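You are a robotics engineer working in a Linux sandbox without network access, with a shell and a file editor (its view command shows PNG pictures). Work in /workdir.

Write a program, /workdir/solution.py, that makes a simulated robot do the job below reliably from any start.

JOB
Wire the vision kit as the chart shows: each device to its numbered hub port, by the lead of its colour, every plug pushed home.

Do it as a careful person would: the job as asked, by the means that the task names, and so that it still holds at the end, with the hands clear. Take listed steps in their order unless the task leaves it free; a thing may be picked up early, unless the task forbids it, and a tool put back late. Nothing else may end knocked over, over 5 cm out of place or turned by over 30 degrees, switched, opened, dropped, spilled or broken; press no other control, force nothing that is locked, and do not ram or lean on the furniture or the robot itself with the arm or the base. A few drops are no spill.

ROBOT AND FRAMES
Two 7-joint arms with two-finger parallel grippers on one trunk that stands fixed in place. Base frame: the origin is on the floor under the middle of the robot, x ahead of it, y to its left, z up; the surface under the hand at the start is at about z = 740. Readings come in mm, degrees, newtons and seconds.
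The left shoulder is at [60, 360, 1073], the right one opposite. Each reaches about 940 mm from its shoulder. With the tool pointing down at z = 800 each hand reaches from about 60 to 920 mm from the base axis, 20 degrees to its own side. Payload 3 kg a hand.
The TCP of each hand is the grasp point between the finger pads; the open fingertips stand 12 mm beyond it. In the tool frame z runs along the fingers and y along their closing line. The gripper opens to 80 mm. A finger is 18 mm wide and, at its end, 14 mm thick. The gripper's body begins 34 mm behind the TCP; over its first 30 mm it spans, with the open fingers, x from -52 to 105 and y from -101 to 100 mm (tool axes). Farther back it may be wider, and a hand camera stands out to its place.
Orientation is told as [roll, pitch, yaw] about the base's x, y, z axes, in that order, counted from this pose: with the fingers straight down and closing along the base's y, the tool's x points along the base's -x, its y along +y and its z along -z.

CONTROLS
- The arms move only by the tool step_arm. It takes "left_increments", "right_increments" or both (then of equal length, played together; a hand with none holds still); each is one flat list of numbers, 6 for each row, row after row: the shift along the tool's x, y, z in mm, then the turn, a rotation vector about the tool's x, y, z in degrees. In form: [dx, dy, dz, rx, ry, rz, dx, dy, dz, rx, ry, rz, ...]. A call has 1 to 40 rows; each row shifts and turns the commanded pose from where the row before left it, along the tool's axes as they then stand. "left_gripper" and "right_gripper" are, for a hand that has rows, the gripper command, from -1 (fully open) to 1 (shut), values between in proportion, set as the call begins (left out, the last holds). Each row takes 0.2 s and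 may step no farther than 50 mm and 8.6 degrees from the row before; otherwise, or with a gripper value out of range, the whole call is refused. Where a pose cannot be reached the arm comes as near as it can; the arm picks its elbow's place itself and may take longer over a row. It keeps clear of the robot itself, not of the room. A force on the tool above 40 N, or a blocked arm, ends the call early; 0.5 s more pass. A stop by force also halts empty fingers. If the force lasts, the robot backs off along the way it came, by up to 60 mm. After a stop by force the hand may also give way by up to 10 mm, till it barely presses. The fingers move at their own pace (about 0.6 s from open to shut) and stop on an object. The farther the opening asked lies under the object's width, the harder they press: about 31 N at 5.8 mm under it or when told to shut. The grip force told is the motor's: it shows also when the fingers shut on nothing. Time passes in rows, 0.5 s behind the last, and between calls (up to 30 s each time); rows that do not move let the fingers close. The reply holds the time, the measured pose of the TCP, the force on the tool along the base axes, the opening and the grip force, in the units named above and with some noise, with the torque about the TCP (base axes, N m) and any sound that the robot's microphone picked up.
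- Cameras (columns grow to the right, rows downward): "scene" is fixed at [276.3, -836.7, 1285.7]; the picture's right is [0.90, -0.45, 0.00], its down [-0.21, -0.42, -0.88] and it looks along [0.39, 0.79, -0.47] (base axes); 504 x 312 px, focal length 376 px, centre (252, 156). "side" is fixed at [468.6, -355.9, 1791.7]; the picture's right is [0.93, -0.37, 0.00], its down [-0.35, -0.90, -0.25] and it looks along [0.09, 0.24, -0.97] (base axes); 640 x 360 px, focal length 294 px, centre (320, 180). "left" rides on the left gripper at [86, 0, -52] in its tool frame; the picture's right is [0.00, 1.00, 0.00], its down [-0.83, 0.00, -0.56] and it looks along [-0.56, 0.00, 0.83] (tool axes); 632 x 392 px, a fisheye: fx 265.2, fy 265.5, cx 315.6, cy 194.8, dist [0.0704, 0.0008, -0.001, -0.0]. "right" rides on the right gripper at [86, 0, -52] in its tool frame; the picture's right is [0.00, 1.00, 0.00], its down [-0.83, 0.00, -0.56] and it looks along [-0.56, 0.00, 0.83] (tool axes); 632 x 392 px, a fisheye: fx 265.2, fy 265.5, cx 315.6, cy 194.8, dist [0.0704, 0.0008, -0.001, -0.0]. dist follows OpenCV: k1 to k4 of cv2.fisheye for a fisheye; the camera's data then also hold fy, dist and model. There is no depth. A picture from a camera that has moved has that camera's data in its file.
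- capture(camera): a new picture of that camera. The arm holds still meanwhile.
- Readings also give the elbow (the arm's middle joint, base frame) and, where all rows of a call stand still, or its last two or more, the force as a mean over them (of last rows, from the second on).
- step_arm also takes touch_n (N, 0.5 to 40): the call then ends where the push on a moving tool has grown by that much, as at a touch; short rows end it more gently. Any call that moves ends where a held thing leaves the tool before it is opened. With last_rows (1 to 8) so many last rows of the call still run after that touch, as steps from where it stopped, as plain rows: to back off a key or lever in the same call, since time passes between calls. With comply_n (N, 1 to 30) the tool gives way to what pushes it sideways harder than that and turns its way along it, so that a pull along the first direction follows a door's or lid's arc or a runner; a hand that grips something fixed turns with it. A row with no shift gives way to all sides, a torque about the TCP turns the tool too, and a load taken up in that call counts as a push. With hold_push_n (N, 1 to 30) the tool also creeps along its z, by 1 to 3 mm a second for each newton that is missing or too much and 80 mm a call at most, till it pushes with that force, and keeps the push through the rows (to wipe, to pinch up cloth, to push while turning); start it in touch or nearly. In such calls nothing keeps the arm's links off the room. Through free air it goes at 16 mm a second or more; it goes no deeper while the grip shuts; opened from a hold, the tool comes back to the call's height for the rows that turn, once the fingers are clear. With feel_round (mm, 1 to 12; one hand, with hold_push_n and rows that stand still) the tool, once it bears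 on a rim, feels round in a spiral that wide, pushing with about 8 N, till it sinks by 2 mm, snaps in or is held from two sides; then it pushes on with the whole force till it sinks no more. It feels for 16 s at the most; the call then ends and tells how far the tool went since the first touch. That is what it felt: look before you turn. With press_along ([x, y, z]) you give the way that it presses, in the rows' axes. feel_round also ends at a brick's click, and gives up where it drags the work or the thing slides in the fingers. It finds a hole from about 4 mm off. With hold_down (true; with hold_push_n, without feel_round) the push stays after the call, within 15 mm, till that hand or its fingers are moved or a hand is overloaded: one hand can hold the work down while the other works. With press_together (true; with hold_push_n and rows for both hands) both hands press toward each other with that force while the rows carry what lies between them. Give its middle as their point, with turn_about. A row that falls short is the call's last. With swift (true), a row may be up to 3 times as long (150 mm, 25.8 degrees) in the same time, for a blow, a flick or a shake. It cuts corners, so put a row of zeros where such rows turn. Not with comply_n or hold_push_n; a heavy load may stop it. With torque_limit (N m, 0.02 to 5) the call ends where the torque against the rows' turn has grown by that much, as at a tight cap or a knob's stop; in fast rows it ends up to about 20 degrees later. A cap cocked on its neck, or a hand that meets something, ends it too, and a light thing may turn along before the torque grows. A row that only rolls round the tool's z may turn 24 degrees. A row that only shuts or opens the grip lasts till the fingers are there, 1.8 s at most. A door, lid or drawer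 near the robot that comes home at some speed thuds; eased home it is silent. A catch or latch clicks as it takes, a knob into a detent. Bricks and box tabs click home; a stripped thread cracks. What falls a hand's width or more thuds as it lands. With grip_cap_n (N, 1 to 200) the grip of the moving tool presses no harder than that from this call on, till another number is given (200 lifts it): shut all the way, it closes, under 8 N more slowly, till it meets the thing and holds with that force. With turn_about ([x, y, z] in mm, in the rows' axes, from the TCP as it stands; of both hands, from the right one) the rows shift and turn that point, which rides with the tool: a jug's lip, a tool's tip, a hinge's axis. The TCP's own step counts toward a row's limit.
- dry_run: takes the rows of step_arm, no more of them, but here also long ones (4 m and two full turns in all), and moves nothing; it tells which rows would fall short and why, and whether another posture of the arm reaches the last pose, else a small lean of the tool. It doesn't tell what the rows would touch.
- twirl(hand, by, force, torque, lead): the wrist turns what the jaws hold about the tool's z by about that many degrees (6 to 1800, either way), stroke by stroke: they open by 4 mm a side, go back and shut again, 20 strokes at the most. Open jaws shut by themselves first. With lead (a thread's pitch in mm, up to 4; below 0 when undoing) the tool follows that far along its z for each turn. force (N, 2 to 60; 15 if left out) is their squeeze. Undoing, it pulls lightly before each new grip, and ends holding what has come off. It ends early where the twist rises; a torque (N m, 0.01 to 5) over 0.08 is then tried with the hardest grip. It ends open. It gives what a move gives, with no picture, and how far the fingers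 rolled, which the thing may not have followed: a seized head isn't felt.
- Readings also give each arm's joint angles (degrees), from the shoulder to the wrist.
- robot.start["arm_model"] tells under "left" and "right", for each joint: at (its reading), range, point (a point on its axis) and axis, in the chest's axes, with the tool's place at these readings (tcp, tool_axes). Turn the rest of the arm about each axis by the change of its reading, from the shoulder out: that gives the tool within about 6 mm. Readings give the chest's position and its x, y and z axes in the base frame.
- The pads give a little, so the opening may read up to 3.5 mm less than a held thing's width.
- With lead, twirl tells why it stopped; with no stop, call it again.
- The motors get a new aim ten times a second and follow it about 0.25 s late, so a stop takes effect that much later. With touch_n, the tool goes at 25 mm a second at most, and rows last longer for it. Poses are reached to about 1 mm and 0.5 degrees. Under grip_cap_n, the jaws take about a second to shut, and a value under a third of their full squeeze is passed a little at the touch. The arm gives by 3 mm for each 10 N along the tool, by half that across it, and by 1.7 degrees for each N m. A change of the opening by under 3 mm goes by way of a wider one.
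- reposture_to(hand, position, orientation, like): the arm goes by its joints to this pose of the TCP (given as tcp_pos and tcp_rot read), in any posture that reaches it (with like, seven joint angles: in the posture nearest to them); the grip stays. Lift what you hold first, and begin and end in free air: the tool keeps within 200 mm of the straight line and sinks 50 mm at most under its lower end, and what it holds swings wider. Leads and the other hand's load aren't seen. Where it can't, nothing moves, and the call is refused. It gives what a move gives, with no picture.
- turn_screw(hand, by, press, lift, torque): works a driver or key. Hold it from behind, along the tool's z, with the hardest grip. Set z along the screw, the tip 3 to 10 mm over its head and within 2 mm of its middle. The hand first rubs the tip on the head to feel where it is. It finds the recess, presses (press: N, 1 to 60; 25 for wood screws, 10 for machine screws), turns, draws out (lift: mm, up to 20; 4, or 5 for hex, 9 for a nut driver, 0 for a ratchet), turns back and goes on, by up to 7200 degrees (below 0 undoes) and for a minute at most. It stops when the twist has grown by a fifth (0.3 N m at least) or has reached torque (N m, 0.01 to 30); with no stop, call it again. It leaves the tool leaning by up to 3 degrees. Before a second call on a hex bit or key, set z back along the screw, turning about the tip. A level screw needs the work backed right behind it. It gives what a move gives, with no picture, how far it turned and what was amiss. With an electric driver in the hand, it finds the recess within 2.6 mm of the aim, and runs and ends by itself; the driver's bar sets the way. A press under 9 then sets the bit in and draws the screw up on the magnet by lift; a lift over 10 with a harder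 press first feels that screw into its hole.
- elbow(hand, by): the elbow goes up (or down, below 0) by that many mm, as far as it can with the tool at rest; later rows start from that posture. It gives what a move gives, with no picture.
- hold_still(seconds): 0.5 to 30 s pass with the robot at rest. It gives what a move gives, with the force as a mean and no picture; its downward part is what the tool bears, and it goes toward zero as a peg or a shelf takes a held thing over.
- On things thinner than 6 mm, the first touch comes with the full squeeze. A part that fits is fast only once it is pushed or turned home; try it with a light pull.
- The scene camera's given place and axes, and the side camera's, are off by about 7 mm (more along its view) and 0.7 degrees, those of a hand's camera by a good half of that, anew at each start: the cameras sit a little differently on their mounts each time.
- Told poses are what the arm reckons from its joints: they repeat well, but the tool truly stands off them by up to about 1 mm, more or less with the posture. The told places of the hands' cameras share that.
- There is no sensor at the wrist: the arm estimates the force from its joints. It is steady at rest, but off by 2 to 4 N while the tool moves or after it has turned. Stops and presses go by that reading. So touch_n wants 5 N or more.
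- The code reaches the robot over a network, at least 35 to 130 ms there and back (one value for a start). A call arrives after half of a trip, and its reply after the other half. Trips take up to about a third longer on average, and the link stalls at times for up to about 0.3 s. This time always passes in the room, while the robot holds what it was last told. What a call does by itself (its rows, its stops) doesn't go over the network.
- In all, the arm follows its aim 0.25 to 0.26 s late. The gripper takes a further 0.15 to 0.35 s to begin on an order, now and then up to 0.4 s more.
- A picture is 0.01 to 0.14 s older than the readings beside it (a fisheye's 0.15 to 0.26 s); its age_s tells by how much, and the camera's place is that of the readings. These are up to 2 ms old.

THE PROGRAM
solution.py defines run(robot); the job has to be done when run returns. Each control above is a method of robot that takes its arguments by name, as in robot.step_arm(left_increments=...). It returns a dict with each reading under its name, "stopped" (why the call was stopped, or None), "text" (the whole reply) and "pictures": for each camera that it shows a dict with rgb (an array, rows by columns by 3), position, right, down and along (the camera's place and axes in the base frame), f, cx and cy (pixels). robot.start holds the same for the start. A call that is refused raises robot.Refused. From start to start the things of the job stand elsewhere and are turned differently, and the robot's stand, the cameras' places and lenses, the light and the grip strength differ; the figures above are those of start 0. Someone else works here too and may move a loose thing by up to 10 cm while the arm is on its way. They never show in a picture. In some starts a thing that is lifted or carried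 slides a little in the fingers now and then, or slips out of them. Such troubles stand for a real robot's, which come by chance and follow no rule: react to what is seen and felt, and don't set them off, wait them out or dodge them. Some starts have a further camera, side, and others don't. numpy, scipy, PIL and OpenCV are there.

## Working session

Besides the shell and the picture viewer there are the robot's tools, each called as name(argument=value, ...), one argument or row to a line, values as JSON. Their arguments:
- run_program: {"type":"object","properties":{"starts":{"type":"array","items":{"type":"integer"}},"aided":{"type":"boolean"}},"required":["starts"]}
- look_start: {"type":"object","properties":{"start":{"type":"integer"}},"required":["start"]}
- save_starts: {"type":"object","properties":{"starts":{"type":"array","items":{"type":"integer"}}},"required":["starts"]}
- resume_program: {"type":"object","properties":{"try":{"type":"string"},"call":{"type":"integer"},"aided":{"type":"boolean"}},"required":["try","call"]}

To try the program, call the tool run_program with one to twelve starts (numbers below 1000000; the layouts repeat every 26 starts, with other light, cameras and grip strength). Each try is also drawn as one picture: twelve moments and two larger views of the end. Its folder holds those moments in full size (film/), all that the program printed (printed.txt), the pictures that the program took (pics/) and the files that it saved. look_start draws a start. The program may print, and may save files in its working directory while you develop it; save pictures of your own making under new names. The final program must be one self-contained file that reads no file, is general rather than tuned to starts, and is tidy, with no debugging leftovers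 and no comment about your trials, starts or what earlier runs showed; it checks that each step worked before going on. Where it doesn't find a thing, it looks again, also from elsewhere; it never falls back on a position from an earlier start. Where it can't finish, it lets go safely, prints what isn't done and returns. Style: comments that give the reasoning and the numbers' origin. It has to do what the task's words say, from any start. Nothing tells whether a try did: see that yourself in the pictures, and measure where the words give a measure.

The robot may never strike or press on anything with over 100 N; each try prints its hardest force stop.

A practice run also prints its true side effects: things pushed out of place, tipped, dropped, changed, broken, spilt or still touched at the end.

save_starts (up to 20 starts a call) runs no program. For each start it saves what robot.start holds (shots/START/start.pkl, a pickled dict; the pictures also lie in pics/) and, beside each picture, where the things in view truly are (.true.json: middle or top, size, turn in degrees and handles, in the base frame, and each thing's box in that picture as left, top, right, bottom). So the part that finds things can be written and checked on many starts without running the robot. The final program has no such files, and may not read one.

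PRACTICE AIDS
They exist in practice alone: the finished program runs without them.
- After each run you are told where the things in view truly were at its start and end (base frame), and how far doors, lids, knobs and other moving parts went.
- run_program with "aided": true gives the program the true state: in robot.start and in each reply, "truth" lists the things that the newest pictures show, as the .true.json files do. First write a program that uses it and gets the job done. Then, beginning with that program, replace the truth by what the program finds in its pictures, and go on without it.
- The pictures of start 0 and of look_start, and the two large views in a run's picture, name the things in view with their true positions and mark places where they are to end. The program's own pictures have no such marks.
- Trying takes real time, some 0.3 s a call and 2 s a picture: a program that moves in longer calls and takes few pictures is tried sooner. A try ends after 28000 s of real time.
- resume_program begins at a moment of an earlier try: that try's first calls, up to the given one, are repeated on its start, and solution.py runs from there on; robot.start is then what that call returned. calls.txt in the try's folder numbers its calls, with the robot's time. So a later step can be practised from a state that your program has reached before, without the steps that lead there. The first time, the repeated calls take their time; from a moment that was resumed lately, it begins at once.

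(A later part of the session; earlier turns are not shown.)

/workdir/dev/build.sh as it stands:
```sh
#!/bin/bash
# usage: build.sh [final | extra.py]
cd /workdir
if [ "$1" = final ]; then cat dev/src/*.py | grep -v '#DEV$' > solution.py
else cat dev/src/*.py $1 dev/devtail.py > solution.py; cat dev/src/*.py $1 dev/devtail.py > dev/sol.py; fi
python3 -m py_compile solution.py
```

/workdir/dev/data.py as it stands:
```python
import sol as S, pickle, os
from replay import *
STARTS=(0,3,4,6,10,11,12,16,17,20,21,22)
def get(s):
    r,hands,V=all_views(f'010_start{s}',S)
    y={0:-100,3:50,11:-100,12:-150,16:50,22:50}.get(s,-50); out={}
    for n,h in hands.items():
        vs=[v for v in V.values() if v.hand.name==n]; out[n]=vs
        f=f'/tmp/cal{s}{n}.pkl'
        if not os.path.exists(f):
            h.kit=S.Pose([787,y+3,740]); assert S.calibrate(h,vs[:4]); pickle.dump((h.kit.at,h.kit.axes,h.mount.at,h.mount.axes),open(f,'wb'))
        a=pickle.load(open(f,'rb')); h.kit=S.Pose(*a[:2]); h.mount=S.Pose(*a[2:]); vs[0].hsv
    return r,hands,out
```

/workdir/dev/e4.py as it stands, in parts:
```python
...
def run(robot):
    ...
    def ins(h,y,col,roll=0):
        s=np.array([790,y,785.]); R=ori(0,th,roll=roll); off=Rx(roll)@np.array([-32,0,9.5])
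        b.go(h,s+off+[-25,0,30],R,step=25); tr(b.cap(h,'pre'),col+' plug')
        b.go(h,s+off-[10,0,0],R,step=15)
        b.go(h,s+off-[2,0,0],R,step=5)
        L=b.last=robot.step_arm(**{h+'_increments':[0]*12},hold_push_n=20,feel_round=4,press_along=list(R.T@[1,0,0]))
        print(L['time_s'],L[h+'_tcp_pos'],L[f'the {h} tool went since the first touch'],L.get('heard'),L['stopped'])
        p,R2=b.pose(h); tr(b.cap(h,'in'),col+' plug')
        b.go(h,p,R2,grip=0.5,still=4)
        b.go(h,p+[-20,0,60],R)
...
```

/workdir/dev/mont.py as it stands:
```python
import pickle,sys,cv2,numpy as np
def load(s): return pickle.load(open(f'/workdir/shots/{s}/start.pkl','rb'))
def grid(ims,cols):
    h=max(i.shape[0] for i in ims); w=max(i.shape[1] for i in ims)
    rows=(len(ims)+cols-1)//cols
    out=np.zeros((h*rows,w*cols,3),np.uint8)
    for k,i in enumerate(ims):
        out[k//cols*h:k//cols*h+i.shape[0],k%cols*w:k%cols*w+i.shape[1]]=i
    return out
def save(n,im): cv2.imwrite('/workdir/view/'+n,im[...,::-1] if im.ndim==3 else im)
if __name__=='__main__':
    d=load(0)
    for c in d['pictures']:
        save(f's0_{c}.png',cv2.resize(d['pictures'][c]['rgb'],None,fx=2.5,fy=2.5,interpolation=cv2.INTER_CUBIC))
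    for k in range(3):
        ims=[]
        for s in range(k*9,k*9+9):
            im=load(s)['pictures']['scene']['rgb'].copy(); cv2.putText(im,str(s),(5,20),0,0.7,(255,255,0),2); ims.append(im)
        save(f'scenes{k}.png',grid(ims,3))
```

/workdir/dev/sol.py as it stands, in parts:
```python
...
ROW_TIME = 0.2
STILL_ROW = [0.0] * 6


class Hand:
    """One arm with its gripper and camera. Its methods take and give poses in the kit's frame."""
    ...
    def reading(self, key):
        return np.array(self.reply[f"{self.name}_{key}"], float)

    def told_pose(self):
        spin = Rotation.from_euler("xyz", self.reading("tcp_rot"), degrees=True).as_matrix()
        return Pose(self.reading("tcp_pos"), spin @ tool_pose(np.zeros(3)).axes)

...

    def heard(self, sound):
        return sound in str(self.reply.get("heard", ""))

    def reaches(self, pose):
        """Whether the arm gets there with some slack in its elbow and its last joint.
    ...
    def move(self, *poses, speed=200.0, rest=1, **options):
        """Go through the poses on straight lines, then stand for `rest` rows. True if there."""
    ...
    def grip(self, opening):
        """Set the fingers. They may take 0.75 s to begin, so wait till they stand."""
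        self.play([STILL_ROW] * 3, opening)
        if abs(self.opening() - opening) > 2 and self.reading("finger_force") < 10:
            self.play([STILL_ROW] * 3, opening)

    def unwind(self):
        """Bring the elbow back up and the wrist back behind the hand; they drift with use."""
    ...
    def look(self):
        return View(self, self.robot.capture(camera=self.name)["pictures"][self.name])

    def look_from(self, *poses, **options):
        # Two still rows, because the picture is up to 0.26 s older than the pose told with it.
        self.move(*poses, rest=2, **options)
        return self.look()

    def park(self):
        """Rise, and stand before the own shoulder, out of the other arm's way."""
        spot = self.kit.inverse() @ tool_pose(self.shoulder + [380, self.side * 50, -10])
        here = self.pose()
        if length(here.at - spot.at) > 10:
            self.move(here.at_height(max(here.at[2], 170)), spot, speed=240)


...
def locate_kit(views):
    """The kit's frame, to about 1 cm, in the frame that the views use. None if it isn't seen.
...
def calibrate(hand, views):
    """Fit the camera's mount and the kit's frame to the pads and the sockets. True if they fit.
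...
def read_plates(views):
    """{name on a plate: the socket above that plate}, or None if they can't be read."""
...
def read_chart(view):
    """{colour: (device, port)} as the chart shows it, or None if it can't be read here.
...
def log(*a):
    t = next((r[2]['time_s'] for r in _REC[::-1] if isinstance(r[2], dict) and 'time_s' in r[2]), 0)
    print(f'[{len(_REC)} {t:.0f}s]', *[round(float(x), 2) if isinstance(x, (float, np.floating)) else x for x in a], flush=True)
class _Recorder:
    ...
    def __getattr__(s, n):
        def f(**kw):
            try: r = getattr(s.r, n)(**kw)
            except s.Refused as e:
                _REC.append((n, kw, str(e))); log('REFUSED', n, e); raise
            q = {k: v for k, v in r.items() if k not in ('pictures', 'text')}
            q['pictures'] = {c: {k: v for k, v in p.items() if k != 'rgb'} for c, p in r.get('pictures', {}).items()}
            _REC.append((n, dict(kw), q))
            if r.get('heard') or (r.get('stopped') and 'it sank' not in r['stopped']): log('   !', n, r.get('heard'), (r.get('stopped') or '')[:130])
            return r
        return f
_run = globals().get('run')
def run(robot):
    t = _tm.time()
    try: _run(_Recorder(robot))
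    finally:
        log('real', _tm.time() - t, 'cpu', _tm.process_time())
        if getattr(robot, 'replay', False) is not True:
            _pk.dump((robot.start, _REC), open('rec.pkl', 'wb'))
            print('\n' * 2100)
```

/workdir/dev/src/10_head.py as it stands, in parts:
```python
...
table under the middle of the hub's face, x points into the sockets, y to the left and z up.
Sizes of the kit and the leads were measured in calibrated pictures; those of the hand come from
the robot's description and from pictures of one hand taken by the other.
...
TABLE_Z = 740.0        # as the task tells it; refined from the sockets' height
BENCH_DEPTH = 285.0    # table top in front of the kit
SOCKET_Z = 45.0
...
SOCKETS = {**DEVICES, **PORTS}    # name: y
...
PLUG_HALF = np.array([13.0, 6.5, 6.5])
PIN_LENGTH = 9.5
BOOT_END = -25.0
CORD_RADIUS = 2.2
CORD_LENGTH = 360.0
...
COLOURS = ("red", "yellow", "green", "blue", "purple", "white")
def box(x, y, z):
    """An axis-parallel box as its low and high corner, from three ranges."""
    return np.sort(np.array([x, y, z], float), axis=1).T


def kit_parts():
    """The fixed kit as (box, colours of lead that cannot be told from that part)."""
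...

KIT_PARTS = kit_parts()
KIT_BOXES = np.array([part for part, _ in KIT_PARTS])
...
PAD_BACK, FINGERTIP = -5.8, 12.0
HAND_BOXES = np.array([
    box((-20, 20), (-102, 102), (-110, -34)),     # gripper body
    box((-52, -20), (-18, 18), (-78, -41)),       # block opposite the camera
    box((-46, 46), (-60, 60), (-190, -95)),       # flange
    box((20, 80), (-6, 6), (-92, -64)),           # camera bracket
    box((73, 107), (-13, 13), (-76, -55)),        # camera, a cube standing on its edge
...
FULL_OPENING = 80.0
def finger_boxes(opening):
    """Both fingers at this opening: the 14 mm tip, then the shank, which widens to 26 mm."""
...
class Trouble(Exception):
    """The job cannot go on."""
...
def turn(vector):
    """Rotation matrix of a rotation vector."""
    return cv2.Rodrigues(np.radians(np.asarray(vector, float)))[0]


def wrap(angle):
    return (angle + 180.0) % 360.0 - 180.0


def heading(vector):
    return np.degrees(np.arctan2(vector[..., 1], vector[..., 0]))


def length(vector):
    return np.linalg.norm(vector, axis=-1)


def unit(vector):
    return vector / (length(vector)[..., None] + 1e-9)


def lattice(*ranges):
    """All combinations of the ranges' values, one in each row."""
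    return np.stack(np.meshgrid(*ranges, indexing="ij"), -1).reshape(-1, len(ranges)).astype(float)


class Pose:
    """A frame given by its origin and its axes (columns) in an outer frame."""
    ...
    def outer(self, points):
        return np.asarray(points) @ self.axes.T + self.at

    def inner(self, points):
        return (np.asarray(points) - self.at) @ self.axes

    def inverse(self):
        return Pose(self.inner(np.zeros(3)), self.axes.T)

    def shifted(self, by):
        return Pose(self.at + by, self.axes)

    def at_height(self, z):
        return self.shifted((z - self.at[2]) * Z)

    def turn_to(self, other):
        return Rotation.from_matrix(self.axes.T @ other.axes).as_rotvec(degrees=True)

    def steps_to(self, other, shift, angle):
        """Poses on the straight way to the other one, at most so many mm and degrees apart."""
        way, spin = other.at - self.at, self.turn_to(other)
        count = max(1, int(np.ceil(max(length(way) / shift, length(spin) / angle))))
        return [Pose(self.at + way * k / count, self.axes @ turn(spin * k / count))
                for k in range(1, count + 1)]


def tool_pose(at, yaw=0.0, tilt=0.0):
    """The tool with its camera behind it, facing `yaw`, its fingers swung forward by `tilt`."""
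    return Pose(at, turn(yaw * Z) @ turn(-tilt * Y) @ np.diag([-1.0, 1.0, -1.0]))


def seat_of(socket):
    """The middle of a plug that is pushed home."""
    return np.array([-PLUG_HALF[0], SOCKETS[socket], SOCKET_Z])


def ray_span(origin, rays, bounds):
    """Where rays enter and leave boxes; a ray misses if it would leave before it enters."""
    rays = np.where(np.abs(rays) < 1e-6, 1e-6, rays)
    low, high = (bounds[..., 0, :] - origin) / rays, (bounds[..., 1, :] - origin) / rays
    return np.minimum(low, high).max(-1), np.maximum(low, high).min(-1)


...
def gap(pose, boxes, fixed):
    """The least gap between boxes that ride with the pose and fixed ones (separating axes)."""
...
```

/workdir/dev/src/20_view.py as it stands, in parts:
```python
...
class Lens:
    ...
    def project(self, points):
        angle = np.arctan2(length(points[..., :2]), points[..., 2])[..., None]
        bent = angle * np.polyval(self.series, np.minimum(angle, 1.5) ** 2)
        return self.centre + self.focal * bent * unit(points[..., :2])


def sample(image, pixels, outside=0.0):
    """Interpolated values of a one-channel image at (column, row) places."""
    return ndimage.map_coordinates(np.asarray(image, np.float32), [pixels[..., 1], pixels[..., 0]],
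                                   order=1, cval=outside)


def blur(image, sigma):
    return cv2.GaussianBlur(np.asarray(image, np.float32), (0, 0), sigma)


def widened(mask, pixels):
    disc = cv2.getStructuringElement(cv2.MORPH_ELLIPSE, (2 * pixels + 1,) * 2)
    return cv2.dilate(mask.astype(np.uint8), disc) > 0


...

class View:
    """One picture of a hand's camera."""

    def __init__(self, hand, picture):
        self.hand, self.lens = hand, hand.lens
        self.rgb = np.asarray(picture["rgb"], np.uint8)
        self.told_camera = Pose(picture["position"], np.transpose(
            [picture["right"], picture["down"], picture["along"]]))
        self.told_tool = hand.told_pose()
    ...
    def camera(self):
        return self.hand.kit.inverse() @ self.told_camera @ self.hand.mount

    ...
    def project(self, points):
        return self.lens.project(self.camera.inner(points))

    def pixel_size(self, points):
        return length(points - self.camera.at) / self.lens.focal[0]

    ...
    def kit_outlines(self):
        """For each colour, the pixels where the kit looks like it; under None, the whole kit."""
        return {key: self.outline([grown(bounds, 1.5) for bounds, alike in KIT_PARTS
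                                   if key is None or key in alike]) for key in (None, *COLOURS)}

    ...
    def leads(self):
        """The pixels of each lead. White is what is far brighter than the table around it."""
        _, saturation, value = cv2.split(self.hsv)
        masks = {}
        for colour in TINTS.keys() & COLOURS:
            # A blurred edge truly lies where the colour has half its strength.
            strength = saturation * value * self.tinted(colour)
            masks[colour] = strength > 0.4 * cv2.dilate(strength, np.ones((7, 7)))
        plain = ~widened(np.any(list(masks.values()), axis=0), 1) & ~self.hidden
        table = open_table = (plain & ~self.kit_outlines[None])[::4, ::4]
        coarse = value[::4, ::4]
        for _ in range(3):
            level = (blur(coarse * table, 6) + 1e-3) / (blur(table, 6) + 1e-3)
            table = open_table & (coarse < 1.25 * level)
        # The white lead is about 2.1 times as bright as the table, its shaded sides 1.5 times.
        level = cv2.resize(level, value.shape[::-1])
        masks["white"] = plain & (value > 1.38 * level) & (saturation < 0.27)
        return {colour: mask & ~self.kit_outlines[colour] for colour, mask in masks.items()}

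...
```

View /workdir/view/a.png

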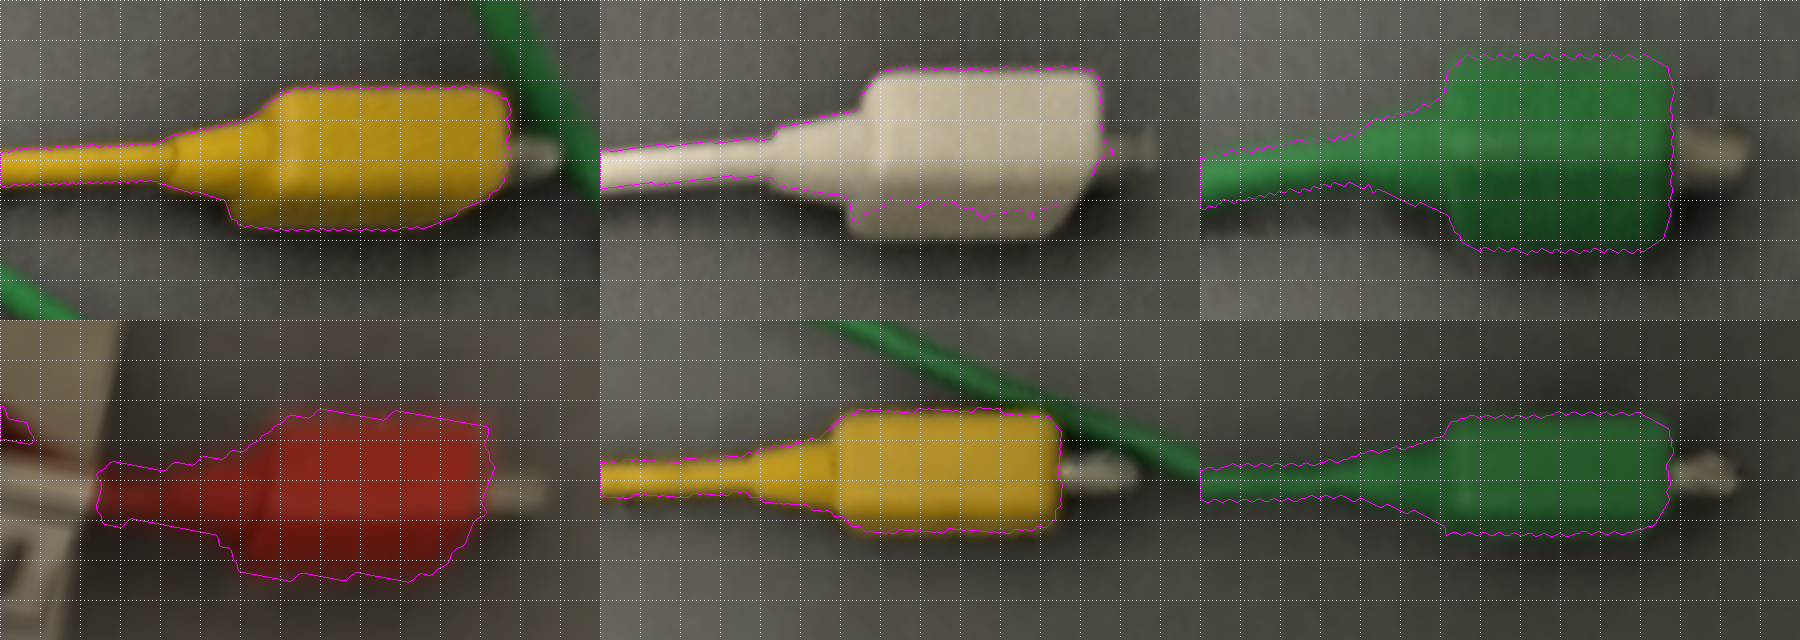

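```bash
cd /workdir/dev && python3 - <<'E'
s=open('src/20_view.py').read()
a=s.index('        # The white lead is about'); 
s=s[:a]+'''        # The white lead is about 2.1 times as bright as the table, its shaded sides 1.2 times.
        glow = value / cv2.resize(level, value.shape[::-1]) * (plain & (saturation < 0.27))
        masks["white"] = (glow > 1.2) & widened(glow > 1.45, 3)
        return {colour: masks[colour] & ~self.kit_outlines[colour] for colour in COLOURS}

    def evidence(self, colour):
        """What the picture tells of one lead."""
        if colour not in self.evidences:
            own = self.leads[colour]
            others = np.any([mask for key, mask in self.leads.items() if key != colour], axis=0)
            blind = (widened(others, 2) | self.hidden | self.kit_outlines[colour]) & ~own
            inside, outside = (cv2.distanceTransform(np.uint8(mask), cv2.DIST_L2, 5)
                               for mask in (own, ~own))
            depth = blur(np.where(own, inside - 0.5, 0.5 - np.minimum(outside, 99)), 0.6)
            self.evidences[colour] = Evidence(depth, blind.astype(np.float32))
        return self.evidences[colour]

    def depth_in(self, colour, points):
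        """How many mm the points seem to lie within the lead's outline; NaN if it can't be told."""
        evidence, pixels = self.evidence(colour), self.project(points)
        depth = sample(evidence.depth, pixels) * self.pixel_size(points)
        behind_kit = (points[..., 0] > 0) & (sample(self.kit_outlines[None], pixels) > 0.5)
        blind = (sample(evidence.blind, pixels, 1.0) > 0.5) | (behind_kit & (depth < 0))
        return np.where(blind, np.nan, depth)


'''
s=s.replace('''class View:''','''# depth: pixels within the lead's outline (negative outside); blind: where it could be unseen.
Evidence = namedtuple("Evidence", "depth blind")


class View:''')
open('src/20_view.py','w').write(s)
E
cat > src/60_leads.py <<'E'
# --------------------------------------------------------------------------------------------
# Seeing the leads
# --------------------------------------------------------------------------------------------

# A plug as three convex pieces: the body with its 1.5 mm bevels, the boot, and the cord's start.
BODY_CORNERS = (lattice(*[(-1, 1)] * 3)[:, None] * (PLUG_HALF - 1.5 + 1.5 * np.eye(3))).reshape(-1, 3)
RING = np.array([turn(angle * X) @ Y for angle in range(0, 360, 30)])
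PLUG_PIECES = [BODY_CORNERS, np.concatenate([5 * RING - 12 * X, 3 * RING + BOOT_END * X]),
               np.concatenate([CORD_RADIUS * RING + x * X for x in (-15, -45)])]
# Points well inside a plug, and just outside it.
PLUG_CORE = np.concatenate([lattice(range(-10, 11, 4), (-4, 4), [0]),
                            lattice(range(-31, -14, 2), [0], [0])])
PLUG_HALO = np.concatenate([lattice((-8, 0, 8), (-12, 12), [0]), lattice([20], (-5, 0, 5), [0]),
                            lattice((-28, -23), (-8, 8), [0]), [[26, 0, 0]]])

# pose: where the plug lies; cord: the way its cord runs from the boot, a point every 5 mm.
Plug = namedtuple("Plug", "pose cord")


def plug_pose(at, yaw, pitch=0.0):
    return Pose(at, turn(yaw * Z) @ turn(-pitch * Y))


def centre_line(views, colour):
    """Points along the middle of a lead, and its radius at each.

    Each pixel on the middle of its outline is followed along its ray to the height at which
    the other views see the lead's middle too.
    """
    heights = np.arange(CORD_RADIUS, 75, 1.5)
    found = [np.zeros((0, 4))]
    for view in views:
        depth = view.evidence(colour).depth
        crest = (depth > 0.6) & (depth > cv2.morphologyEx(depth, cv2.MORPH_OPEN, np.ones((3, 3))) + 0.3)
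        pixels = np.argwhere(crest)[::2, ::-1]
        if len(pixels) == 0:
            continue
        points = np.stack([view.at_height(pixels, z) for z in heights], 1)
        radii = depth[pixels[:, 1], pixels[:, 0]][:, None] * view.pixel_size(points)
        seen = np.array([other.depth_in(colour, points) for other in views if other is not view])
        misses = np.nan_to_num(np.clip(np.minimum(radii, 6.5) - seen, 0, 8), nan=1.2).mean(0)
        # What no other view confirms is taken to lie on the table, as most of a lead does.
        misses[:, 1:] += 9 * np.isnan(seen).all(0)[:, 1:]
        best = np.arange(len(pixels)), (misses + 0.015 * heights).argmin(1)
        found.append(np.column_stack([points[best], radii[best]])[misses[best] < 2])
    found = np.concatenate(found)
    x, y, _, radius = found.T
    # The chart, with its drawn leads, stands behind the middle of the row.
    found = found[(x > -BENCH_DEPTH) & (x < np.where(np.abs(y) < 330, 88, 200)) & (np.abs(y) < 630)
                  & (radius < 14)]
    return found[:, :3], found[:, 3]


def plug_likeness(views, colour, places, axes):
    """How much a plug with these axes is seen at each place: 1 at best, about 0.3 on a cord."""
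    def filled(points):
        seen = np.array([view.depth_in(colour, places[:, None] + points @ axes.T) for view in views])
        return np.nan_to_num(np.clip(np.fmin.reduce(seen) / 2 + 0.5, 0, 1), nan=0.5).mean(1)

    return 2 * filled(PLUG_CORE) - filled(PLUG_HALO) - 1


def outside_plug(view, pose, pixels):
    """How many mm the pixels lie outside the outline of a plug at that pose."""
    distances = []
    for piece in PLUG_PIECES:
        corners = view.project(pose.outer(piece))
        hull = corners[cv2.convexHull(np.float32(corners), returnPoints=False)[:, 0]]
        outward = unit(np.roll(hull, -1, 0) - hull) @ [[0, -1], [1, 0]]
        distances.append((pixels @ outward.T - (hull * outward).sum(1)).max(1))
    return np.min(distances, axis=0) * view.pixel_size(pose.at)


def fit_plug(views, colour, pose):
    """Shift and turn a plug till its outline lies on the lead's edge in all views."""
    edges = []
    for view in views:
        depth, blind = view.evidence(colour)
        pixels = np.argwhere((np.abs(depth) < 0.6) & ~widened(blind, 1))[:, ::-1]
        pixels = pixels[length(pixels - view.project(pose.at)) * view.pixel_size(pose.at) < 28]
        edges.append((view, pixels, depth[pixels[:, 1], pixels[:, 0]] * view.pixel_size(pose.at)))

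    def errors(v):
        # v[5] takes up an outline that is seen a little too wide or too narrow all round.
        misses = [outside_plug(view, plug_pose(v[:3], *v[3:5]), pixels) + depth - v[5]
                  for view, pixels, depth in edges]
        return np.concatenate([*misses, [0.15 * v[4], 0.15 * v[4], 2 * v[5]]])

    guess = [*pose.at, heading(pose.axes[:, 0]), 0, 0]
    for tolerance in (2.0, 0.6):
        guess = least_squares(errors, guess, loss="cauchy", f_scale=tolerance, max_nfev=15,
                              x_scale=[1, 1, 2, 5, 8, 0.5], ftol=1e-3).x
    return plug_pose(guess[:3], *guess[3:5])


def follow_cord(points, pose):
    """The cord behind a plug, as far as it can be followed; it may be hidden for 25 mm."""
    cord, way, unseen = [pose.outer(BOOT_END * X)], -pose.axes[:, 0], 0
    # Heights are measured less well than places, so they count less.
    squash = np.array([1, 1, 0.3])
    while unseen <= 5 and len(cord) < CORD_LENGTH / 5:
        ahead = cord[-1] + 5 * way
        near = points[length((points - ahead) * squash) < 4 + unseen]
        unseen = 0 if len(near) else unseen + 1
        if len(near):
            aside = np.median(near, axis=0) - ahead
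            ahead = ahead + aside - (aside @ way) * way
        cord.append(ahead)
        way = unit(way + unit((cord[-1] - cord[max(len(cord) - 3, 0)]) * squash))
    return np.array(cord[:len(cord) - unseen])


class Lead:
    """One lead as a few views show it."""

    def __init__(self, views, colour):
        self.views, self.colour = views, colour
        self.points, self.radii = centre_line(views, colour)

    @cached_property
    def plugs(self):
        """The plugs that lie about loose: at most two."""
        thick = self.points[np.argsort(-self.radii)[:np.sum(self.radii > 4.8)]]
        for socket in SOCKETS:
            thick = thick[length(thick - seat_of(socket)) > 22]
        nudges = lattice((-8, -4, 0, 4, 8), (-3, 0, 3), [0])
        found = []
        while len(thick):
            group = length((thick - thick[0]) * [1, 1, 0.5]) < 12
            spot, thick = np.median(thick[group], axis=0), thick[~group]
            tries = []
            for yaw in range(0, 360, 15):
                pose = plug_pose(spot, yaw)
                scores = plug_likeness(self.views, self.colour, pose.outer(nudges), pose.axes)
                tries.append((scores.max(), pose @ Pose(nudges[scores.argmax()])))
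            score, pose = max(tries, key=lambda tried: tried[0])
            if score > 0.25:
                pose = fit_plug(self.views, self.colour, pose)
                found.append((plug_likeness(self.views, self.colour, pose.at[None], pose.axes)[0], pose))
                thick = thick[(np.abs(pose.inner(thick)) > PLUG_HALF + [6, 0, 10]).any(1)]
        plugs = []
        for score, pose in sorted(found, key=lambda tried: -tried[0]):
            if score > 0.5 and all(length(pose.at - plug.pose.at) > 11 for plug in plugs):
                plugs.append(Plug(pose, follow_cord(self.points, pose)))
        log("   ", self.colour, [(round(float(s), 2), *p.at.round().astype(int).tolist(), round(float(heading(p.axes[:, 0]))), round(float(57 * p.axes[2, 0]))) for s, p in found], [len(p.cord) * 5 for p in plugs])  #DEV
        return plugs[:2]


E
sed -i 's/^BOOT_END = -25.0/BOOT_END = -24.0/' src/10_head.py
cat > draw.py <<'E'
import numpy as np,cv2
from sol import *
C={'red':(255,0,0),'yellow':(255,255,0),'green':(0,255,0),'blue':(0,140,255),'purple':(255,0,255),'white':(255,255,255)}
def top(views,leads,y0,k=1.25,plugs=None,bg=1):
    W,H=int(500*k),int(400*k)
    P=lambda p:np.int32(np.stack([(y0+250-p[...,1])*k,(100-p[...,0])*k],-1).round())
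    g=lattice(100-np.arange(H)/k,y0+250-np.arange(W)/k,[2])
    px=views[bg].project(g); im=(np.stack([sample(views[bg].rgb[...,i],px) for i in range(3)],-1).reshape(H,W,3)*.6).astype(np.uint8).copy()
    for b in KIT_BOXES: cv2.rectangle(im,*map(tuple,P(b).tolist()),(0,120,120))
    for c,l in leads.items():
        for p in l.points: cv2.circle(im,tuple(P(p).tolist()),0 if p[2]<14 else 2,C[c])
        if plugs is None or c in plugs:
          for pl in l.plugs:
            cv2.polylines(im,[P(pl.pose.outer([[-13,6.5,0],[13,6.5,0],[22,0,0],[13,-6.5,0],[-13,-6.5,0]]))],True,(0,255,255))
            for p in pl.cord[::3]: cv2.circle(im,tuple(P(p).tolist()),3,(0,0,0))
    return im
E
./build.sh; cat > t_leads.py <<'E'
from data import *
from sol import *
from mont import *
from draw import *
import time
ims=[];E=[]
for s in STARTS:
    r,h,V=get(s)
    T=[t for t in r.start['truth'] if 'plug' in t['name']]
    for n,k,y0 in(('left',8,290),('left',5,110),('right',5,-110),('right',8,-290)):
        vs=V[n][k:k+3]; t=time.time(); S.log=lambda*a:0
        L={c:Lead(vs,c) for c in COLOURS}; t1=time.time()-t
        for c in L:
            tr=[(h[n].kit.inner(t['middle']),t) for t in T if c in t['name']]
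            for p,t_ in tr:
                if abs(p[1]-y0)<150:
                    q=min(L[c].plugs,key=lambda q:length(q.pose.at-p),default=None)
                    e=q and np.r_[q.pose.at-p,wrap(heading(q.pose.axes[:,0])-90-[v for k,v in t_.items() if 'turn' in k or 'yaw' in k][0]),57*q.pose.axes[2,0]]
                    if q is None or abs(e[:3]).max()>2.5 or abs(e[3])>6: print(s,n,c,p,e)
                    else: E.append(e)
            for q in L[c].plugs:
                if tr and min(length(q.pose.at-p) for p,_ in tr)>10: print('false',s,y0,c,q.pose.at)
        if (s,y0) in ((0,110),(0,-290),(3,290),(20,290),(20,-290),(21,-110)): ims.append(top(vs,L,y0))
print(t1,time.time()-t,len(E),np.mean(E,0),np.std(E,0))
save('a.png',grid(ims,3))
E
time python3 t_leads.py
```

```text
Traceback (most recent call last):
  File "/workdir/dev/t_leads.py", line 14, in <module>
    tr=[(h[n].kit.inner(t['middle']),t) for t in T if c in t['name']]
                        ~^^^^^^^^^^
KeyError: 'middle'

real	0m2.311s
user	0m1.764s
sys	0m0.168s
```

```bash
cd /workdir/dev && python3 -c "
from data import *
r,h,V=get(0); print(r.start['truth'][:2])"
```

```text
[{'name': 'yellow lead', 'centre': [609.0, -1.0, 743.0], 'corners': [[694.0, 45.0, 746.0], [535.0, -1.0, 742.0], [542.0, -40.0, 742.0], [706.0, -2.0, 746.0]], 'top_z': 746.0}, {'name': 'yellow plug', 'centre': [715.0, 50.0, 746.0], 'size': [13.0, 13.0, 48.0], 'yaw': -76.0, 'tilt': 90, 'foot_top_z': [740.0, 753.0]}]
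```

```bash
cd /workdir/dev && sed -i "s/t\['middle'\]/t['centre']/" t_leads.py && time python3 t_leads.py
```

```text
0 right white [-76.8  11.    4.9] [-0.3  0.   3.3 -0.7  3.8]
0 right white [-50.8 -29.    5. ] [-0.2 -0.1  2.9 -0.2  2.5]
false 0 -290 white [-54.5 -33.2  13.4]
3 left red [ 73.4 398.4   6.6] [-2.5  0.8  1.   0.3  0.8]
3 right white [-107.2  -17.5    5.1] [-1.6  0.5  3.9  0.5  0.6]
3 right white [-81.4 -57.6   5.2] [-1.8  0.1  4.1  0.2  1.4]
false 3 -290 green [-24.5 203.2   3.5]
3 right purple [ -57.2 -253.7    5.6] [-2.4  0.2  3.4 -0.5  0.8]
false 3 -290 white [-111.3  -20.6   14.1]
4 left white [-100.9   -0.6    6.1] [0.  0.2 2.8 0.7 3.7]
4 left white [-64.9 -32.6   6.1] [ 0.1  0.4  2.7 -5.8 -5.1]
4 right white [-64.7 -33.2   5.4] [-0.4  0.2  2.7  0.4  2.2]
6 left red [-196.7  326.1    5.4] [-1.4 -3.  17.8 -0.7 -1.7]
6 left red [-191.6  278.1    6.4] [-1.   0.5 10.3 -0.2 -1.5]
false 6 290 red [-198.2  323.1   23.2]
false 6 290 red [-192.5  278.6   16.7]
6 right white [-70.    3.7   5.9] [-0.7  0.5  3.3 -0.7  1.3]
6 right white [-56.1 -41.4   4.9] [0.1 0.2 3.6 0.3 1.2]
false 6 -290 green [-61.6 182.8   2.5]
6 right purple [ -81.6 -276.3    5.2] [-0.4  0.   3.2 -0.1  0.8]
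10 right white [-99.6  -1.5   6.1] [-1.7  0.6  2.7  0.4  2.2]
10 right white [-63.6 -33.5   6.1] [-2.1  0.5  2.8  0.2  2.1]
false 10 -290 yellow [-100.3  118.     0.9]
11 left green [-212.8  160.7    6.2] [-0.4 -6.4 -9.  -2.2 -5.8]
false 11 290 green [-213.2  154.3   -2.9]
11 left green [-212.8  160.7    6.2] [-1.4 -1.9  8.3  0.5 -1.2]
11 left white [-111.5  -12.7    6.1] [-1.1  0.9  3.7 -0.4  0.7]
11 left white [-66.5 -28.9   6. ] [-1.3  1.1  4.  -0.3  1.1]
false 11 -110 green [-215.7  151.3   15.8]
11 right purple [-121.6 -260.8    6.5] [-3.  -0.3  2.8  1.   1. ]
false 12 290 white [-69.7 -37.9  15.3]
12 left green [-10.8 207.3   6.1] [-2.2 -1.5  2.8 -0.2  1.8]
12 left white [-93.   -1.6   5.9] [-0.8  0.6  5.  -0.9  0.7]
16 right white [-71.8 -16.9   6. ] [-1.5  0.   3.   0.3  2.4]
16 right white [-38.8 -51.9   6. ] [-1.7  0.1  3.   0.6  3. ]
17 left red [-186.1  286.8    6. ] [-0.6  0.4  2.6 -0.7 -0.4]
17 left green [-210.5  192.9    7.1] [-1.   6.8 14.   2.6  4.4]
false 17 290 green [-211.6  199.7   21.1]
17 left green [-210.5  192.9    7.1] [-1.7 -5.6 17.2  1.3 -2.9]
17 left green [-201.7  145.9    7.1] [-3.2 -3.  22.9  0.8 -3.2]
false 17 110 green [-204.9  142.9   30. ]
false 17 110 green [-212.2  187.3   24.3]
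17 left white [-111.4  -16.5    6.2] [-1.   1.   2.5  0.4  2.6]
17 left white [-67.4 -35.6   6.2] [-1.1  1.   2.7 -0.7  0.8]
20 left red [ 48.5 392.1   6.5] [-3.  -1.5  2.3  1.   6.3]
20 right white [-77.   -0.8   6.2] [-0.9 -0.   2.9 -0.4  0.9]
20 right white [-49.  -40.8   5.3] [-1.   0.4  3.8  0.5  3.3]
21 left white [-85.8 -28.9   6.9] [-1.2  1.7  5.3 97.5  9.3]
21 right white [-85.  -28.3   6.3] [ 0.4 -0.2  1.8 94.5  1.7]
21 right white [-65.  -52.3   5.3] [  0.5  -0.4   3.4 -54.7   2.6]
22 left red [-12.8 343.3   5.2] [-1.  -0.7  2.8 -0.1  0.4]
22 left white [-69.9  -0.6   5.2] [-0.4 -0.5  3.4 -1.1 -0.6]
22 right white [-70.   -1.1   4.7] [-1.2  0.1  2.7  0.2  1.8]
22 right white [-53.  -46.2   4.9] [-1.1  0.   2.5  0.3  0.7]
false 22 -290 green [-48.3 205.9   2.7]
0.5129528045654297 3.6371359825134277 128 [-0.5 -0.1  1.3 -0.2  0.5] [0.7 0.6 0.8 0.8 1.6]
real	2m43.710s
user	2m37.967s
sys	0m0.515s
```

```bash
cd /workdir/dev && python3 - <<'E'
s=open('src/60_leads.py').read()
a=s.index('    def errors(v):'); b=s.index('def follow_cord')
s=s[:a]+'''    def errors(v, lying):
        # v[5] takes up an outline that is seen a little too wide or too narrow all round.
        misses = [outside_plug(view, plug_pose(v[:3], *v[3:5]), pixels) + depth - v[5]
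                  for view, pixels, depth in edges]
        flat = np.repeat([0.5 * (v[2] - lying), 0.1 * v[4]], 40) if lying else [0.1 * v[4]]
        return np.concatenate([*misses, flat, [0.1 * (v[2] - pose.at[2]), 2 * v[5]]])

    def fitted(guess, tolerance, lying=None):
        return least_squares(errors, guess, args=[lying], loss="cauchy", f_scale=tolerance,
                             x_scale=[1, 1, 2, 5, 8, 0.5], max_nfev=12, ftol=2e-3).x

    v = fitted([*pose.at, heading(pose.axes[:, 0]), 0, 0], 1.5)
    # The shaded foot of a plug is often missed, which makes it seem up to 5 mm too high.
    lying = next((z for z in (PLUG_HALF[2], SOCKET_Z) if -9 < v[2] - z < 6 and abs(v[4]) < 10), None)
    if lying:
        v[2], v[4] = lying, 0
    v = fitted(v, 0.8, lying)
    return plug_pose(v[:3], *v[3:5])


'''+s[b:]
open('src/60_leads.py','w').write(s)
s=open('src/20_view.py').read()
s=s.replace("strength > 0.4 * cv2.dilate","strength > cv2.dilate").replace("np.ones((7, 7)))\n","np.ones((7, 7))) / 3\n").replace("# A blurred edge truly lies where the colour has half its strength.","# Blur spreads a strong colour; a third of its strength still keeps the shaded sides.")
open('src/20_view.py','w').write(s)
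E
cat > src/70_plan.py <<'E'
# --------------------------------------------------------------------------------------------
# Choosing an action
# --------------------------------------------------------------------------------------------

TRAVEL_Z = 170.0    # of the TCP: the hand clears the whole kit
CARRY_Z = 80.0      # a held plug clears the seated ones and their cords
LANE_X = -70.0      # the hand, facing the kit, can run along the row here
STAND_OFF = 17.0    # from the seat to where a plug is lowered: its pin, and 7.5 mm of doubt
RELEASE_OPENING = 20.0
SPAN = 300.0        # the farthest that a plug is taken from its seated twin
ROW_END = 380.0

# pose and opening of the hand; held: the plug's pose in the tool frame, None for a cord.
Grasp = namedtuple("Grasp", "cost hand pose opening held")
# route: the hand's poses after the grasp; socket: where they lead, None for the table.
Plan = namedtuple("Plan", "cost plug grasp route socket")


def table_height(tilt):
    """The TCP's height when the fingertips' lower edge touches the table."""
    return 0.7 + FINGERTIP * np.cos(np.radians(tilt)) + 9 * abs(np.sin(np.radians(tilt)))


def jaw_boxes(opening):
    """The fingers and the room that they sweep as they shut."""
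    boxes = finger_boxes(opening)[1::2]
    boxes[:, 0, 1] = -boxes[:, 1, 1]
    return boxes


def along(poses, shift=12, angle=8):
    """Closely spaced poses on the way through these."""
    return [step for first, last in itertools.pairwise(poses)
            for step in first.steps_to(last, shift, angle)]


def leftness(plug, twin):
    """Greater for the plug that must go to the left socket if the lead is not to curl.

    Followed from the left plug, the cord bends counterclockwise. If too little of it is seen,
    the plugs' own places decide.
    """
    cord = np.vstack([plug.pose.at, plug.cord[:55:3]])
    bend = wrap(np.diff(heading(np.diff(cord, axis=0)))).sum() + heading(plug.pose.axes[:, 0])
    left = plug.pose.axes[:, 1] + twin.pose.axes[:, 1] + Y / 2
    return bend + 40 * np.sign((plug.pose.at - twin.pose.at) @ left)


class Clutter:
    """The bits of lead that lie round one plug, without that plug and a stretch of its cord."""

    def __init__(self, leads, colour, own):
        stretch = cKDTree(own[:, :2])
        keep = [(lead, (stretch.query(lead.points[:, :2])[0] > 8) | (lead.colour != colour))
                for lead in leads.values()]
        points = np.concatenate([lead.points[kept] for lead, kept in keep])
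        radii = np.concatenate([lead.radii[kept] for lead, kept in keep])
        # A lead gives a dense line of points; lone ones are mismatches.
        dense = cKDTree(points).query(points, 4)[0][:, -1] < 6
        self.points, self.radii = points[dense], np.clip(radii[dense], CORD_RADIUS, PLUG_HALF[1])
        self.tree = cKDTree(self.points[:, :2])

    def room(self, places):
        """The distance from places to the nearest bit, seen from above."""
        return self.tree.query(places[..., :2])[0]

    def pressed(self, pose, boxes, margin, depth=0.0):
        """How many bits the boxes push down by more than `depth` as they sink to the pose."""
        near = self.tree.query_ball_point(pose.at[:2], 1.3 * np.abs(boxes[..., :2]).max() + 15)
        swell = (self.radii[near] + margin)[:, None, None, None] * [[-1], [1]]
        enter, leave = ray_span(pose.inner(self.points[near])[:, None], -pose.axes[2], boxes + swell)
        return np.sum((leave > np.maximum(enter, depth)).any(1))

    def lies_on(self, pose):
        """Whether a cord runs over the plug at that pose, so that it would be lifted too."""
        x, y, z = pose.inner(self.points).T
        return np.sum((x > BOOT_END) & (x < PLUG_HALF[0] + 4) & (np.abs(y) < 6) & (z > 4)) > 3


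class Planner:
    """Finds the cheapest next action for one lead. A cost of 1 is a slight extra risk."""

    def __init__(self, job, leads, colour):
        self.job, self.leads, self.colour = job, leads, colour
        plug_box = box((BOOT_END, PLUG_HALF[0]), (-7, 7), (-7, 7))
        self.fixed = np.array([*KIT_BOXES, *(plug_box + seat_of(socket) for socket in job.seated)])
        self.anchors = [seat_of(socket) for socket in job.wiring[colour] if socket in job.seated]

    def best(self):
        """Plug in if that can be done well; else bring a plug to where it can."""
        plugs = self.leads[self.colour].plugs
        sockets = sorted(self.job.empty_sockets(self.colour), key=SOCKETS.get)
        if len(sockets) == 2 and leftness(*plugs) > leftness(*plugs[::-1]):
            plugs = plugs[::-1]
        plans, awkward = [], []
        for plug, twin, socket, side in zip(plugs, plugs[::-1], sockets, (-1, 1)):
            def crossing(y, twin=twin, side=side):
                """The cost of taking the plug past its loose twin, which twists the lead."""
                return np.clip(side * (twin.pose.at[1] - y) / 8, 0, 14) * (len(sockets) == 2)

            plan = self.plug_in(plug, socket)
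            if plan:
                plans.append(plan._replace(cost=plan.cost + crossing(SOCKETS[socket])))
            if not plan or plan.cost > 4:
                awkward.append((plug, socket, crossing))
        for shift, base_cost in ((self.lay_aside, 4), (self.tow, 5)):
            for task in awkward:
                if all(plan.cost > base_cost for plan in plans) and (plan := shift(*task)):
                    plans.append(plan._replace(cost=plan.cost + base_cost))
        log("    plans", [(round(float(p.cost), 1), p.socket or ("tow", "lay")[p.grasp.held is not None], int(p.plug.pose.at[1])) for p in plans])  #DEV
        return min(plans, key=lambda plan: plan.cost, default=None)

    def clutter(self, plug, cord_points=12):
        axis = plug.pose.outer(lattice(range(-20, 21, 5), [0], [0]))
        return Clutter(self.leads, self.colour, np.vstack([axis, plug.cord[:cord_points]]))

    def fits(self, hand, poses, opening, margin=4.0):
        """Whether the arm reaches all poses, with the hand clear of the kit and seated plugs."""
        boxes = np.concatenate([HAND_BOXES, finger_boxes(opening)])
        return all(hand.reaches(pose) and gap(pose, boxes, self.fixed) >= margin for pose in poses)

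    def landing_cost(self, hand, pose, opening, clutter):
        """The cost of lowering the hand to the table at that pose; infinite if it can't be."""
        jaws = jaw_boxes(opening)
        if not self.fits(hand, [pose], opening):
            return np.inf
        caught = clutter.pressed(pose, jaws, 1.0) + clutter.pressed(pose, HAND_BOXES, 0, 20) / 3
        column = (pose.at_height(z) for z in range(35, 140, 20))
        if caught > 2 + self.job.daring or not self.fits(hand, column, opening):
            return np.inf
        return (caught / 3 + min(clutter.pressed(pose, jaws, 5.0) / 15, 1)
                + min(clutter.pressed(pose, HAND_BOXES, 0, 6) / 30, 1.5)
                + 0.7 * (not self.fits(hand, [pose], opening, 8.0)))

    def grasps(self, options, clutter):
        """Those of the (cost, pose, opening, held) options that a hand can take, cheapest first."""
        grasps = []
        for (cost, pose, opening, held), hand in itertools.product(options, self.job.hands):
            cost += self.landing_cost(hand, pose, opening, clutter) + 0.3 * (hand is not self.job.hand)
            # If a lead still lies where it was taken before, that grasp did no good.
            cost += sum(1.5 + 1.5 * (length(pose.turn_to(tried)) < 8)
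                        for tried in self.job.tried if length(pose.at - tried.at) < 10)
            if cost < np.inf:
                grasps.append(Grasp(cost, hand, pose, opening, held))
        return sorted(grasps, key=lambda grasp: grasp.cost)

    def plug_grasps(self, plug, clutter, tilts, facings, ahead):
        """Grasps after which the plug's middle lies so far ahead of the TCP.

        Shutting fingers turn a plug that lies askew, and it slides forward by up to 6 mm.
        """
        options = []
        yaw = heading(plug.pose.axes[:, 0])
        for tilt, facing, skew, play in itertools.product(
                tilts, facings, (0, -12, 12, -24, 24, -36, 36, -48, 48), (13, 7)):
            slide = np.interp(abs(skew), (12, 25, 35), (0, 3, 6))
            at = plug.pose.at - (ahead - slide) * turn(yaw * Z)[:, 0]
            at[2] += table_height(tilt) + 0.7 - PLUG_HALF[2]
            pose = tool_pose(at, yaw + facing + skew, tilt)
            square = plug_pose([*at[:2], plug.pose.at[2]], yaw + skew) @ Pose(ahead * X)
            cost = (skew / 36) ** 2 + (wrap(yaw + facing + skew) / 110) ** 2 + 0.5 * (play < 10)
            options.append((cost + 0.1 * tilts.index(tilt), pose,
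                            2 * PLUG_HALF[1] + play + 0.42 * abs(skew), pose.inverse() @ square))
        return self.grasps(options, clutter)

    def seating(self, hand, held, socket):
        """The hand's pose when the held plug is home, or None. Tall devices need it rolled aside."""
        for roll in (0, 32):
            seat = Pose(seat_of(socket), turn(-np.sign(SOCKETS[socket]) * roll * X))
            if self.fits(hand, [seat @ held.inverse()], RELEASE_OPENING, 1.5):
                return seat @ held.inverse()
        return None

    def plug_in(self, plug, socket):
        """Take the plug straight to its socket.

        With the fingers swung forward by 25 to 28 degrees the gripper stays behind the kit's
        face, and the camera still clears the table.
        """
        clutter = self.clutter(plug)
        lies_flat = abs(plug.pose.axes[2, 0]) < 0.1
        if not lies_flat or self.behind_row() or (clutter.lies_on(plug.pose) and not self.job.daring):
            return None
        for grasp in self.plug_grasps(plug, clutter, [28] if socket == "CAMERA" else [25], [0], 8.5):
            home = self.seating(grasp.hand, grasp.held, socket)
            if home is None:
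                continue
            x, y, _ = grasp.pose.at
            facing_kit = grasp.held.axes.T
            ready = home.shifted(-STAND_OFF * X)
            route = [grasp.pose.at_height(CARRY_Z), Pose([min(x, LANE_X), y, CARRY_Z], facing_kit),
                     Pose([LANE_X, SOCKETS[socket], CARRY_Z], facing_kit),
                     ready.at_height(CARRY_Z), ready]
            if self.fits(grasp.hand, along(route[:3]), RELEASE_OPENING):
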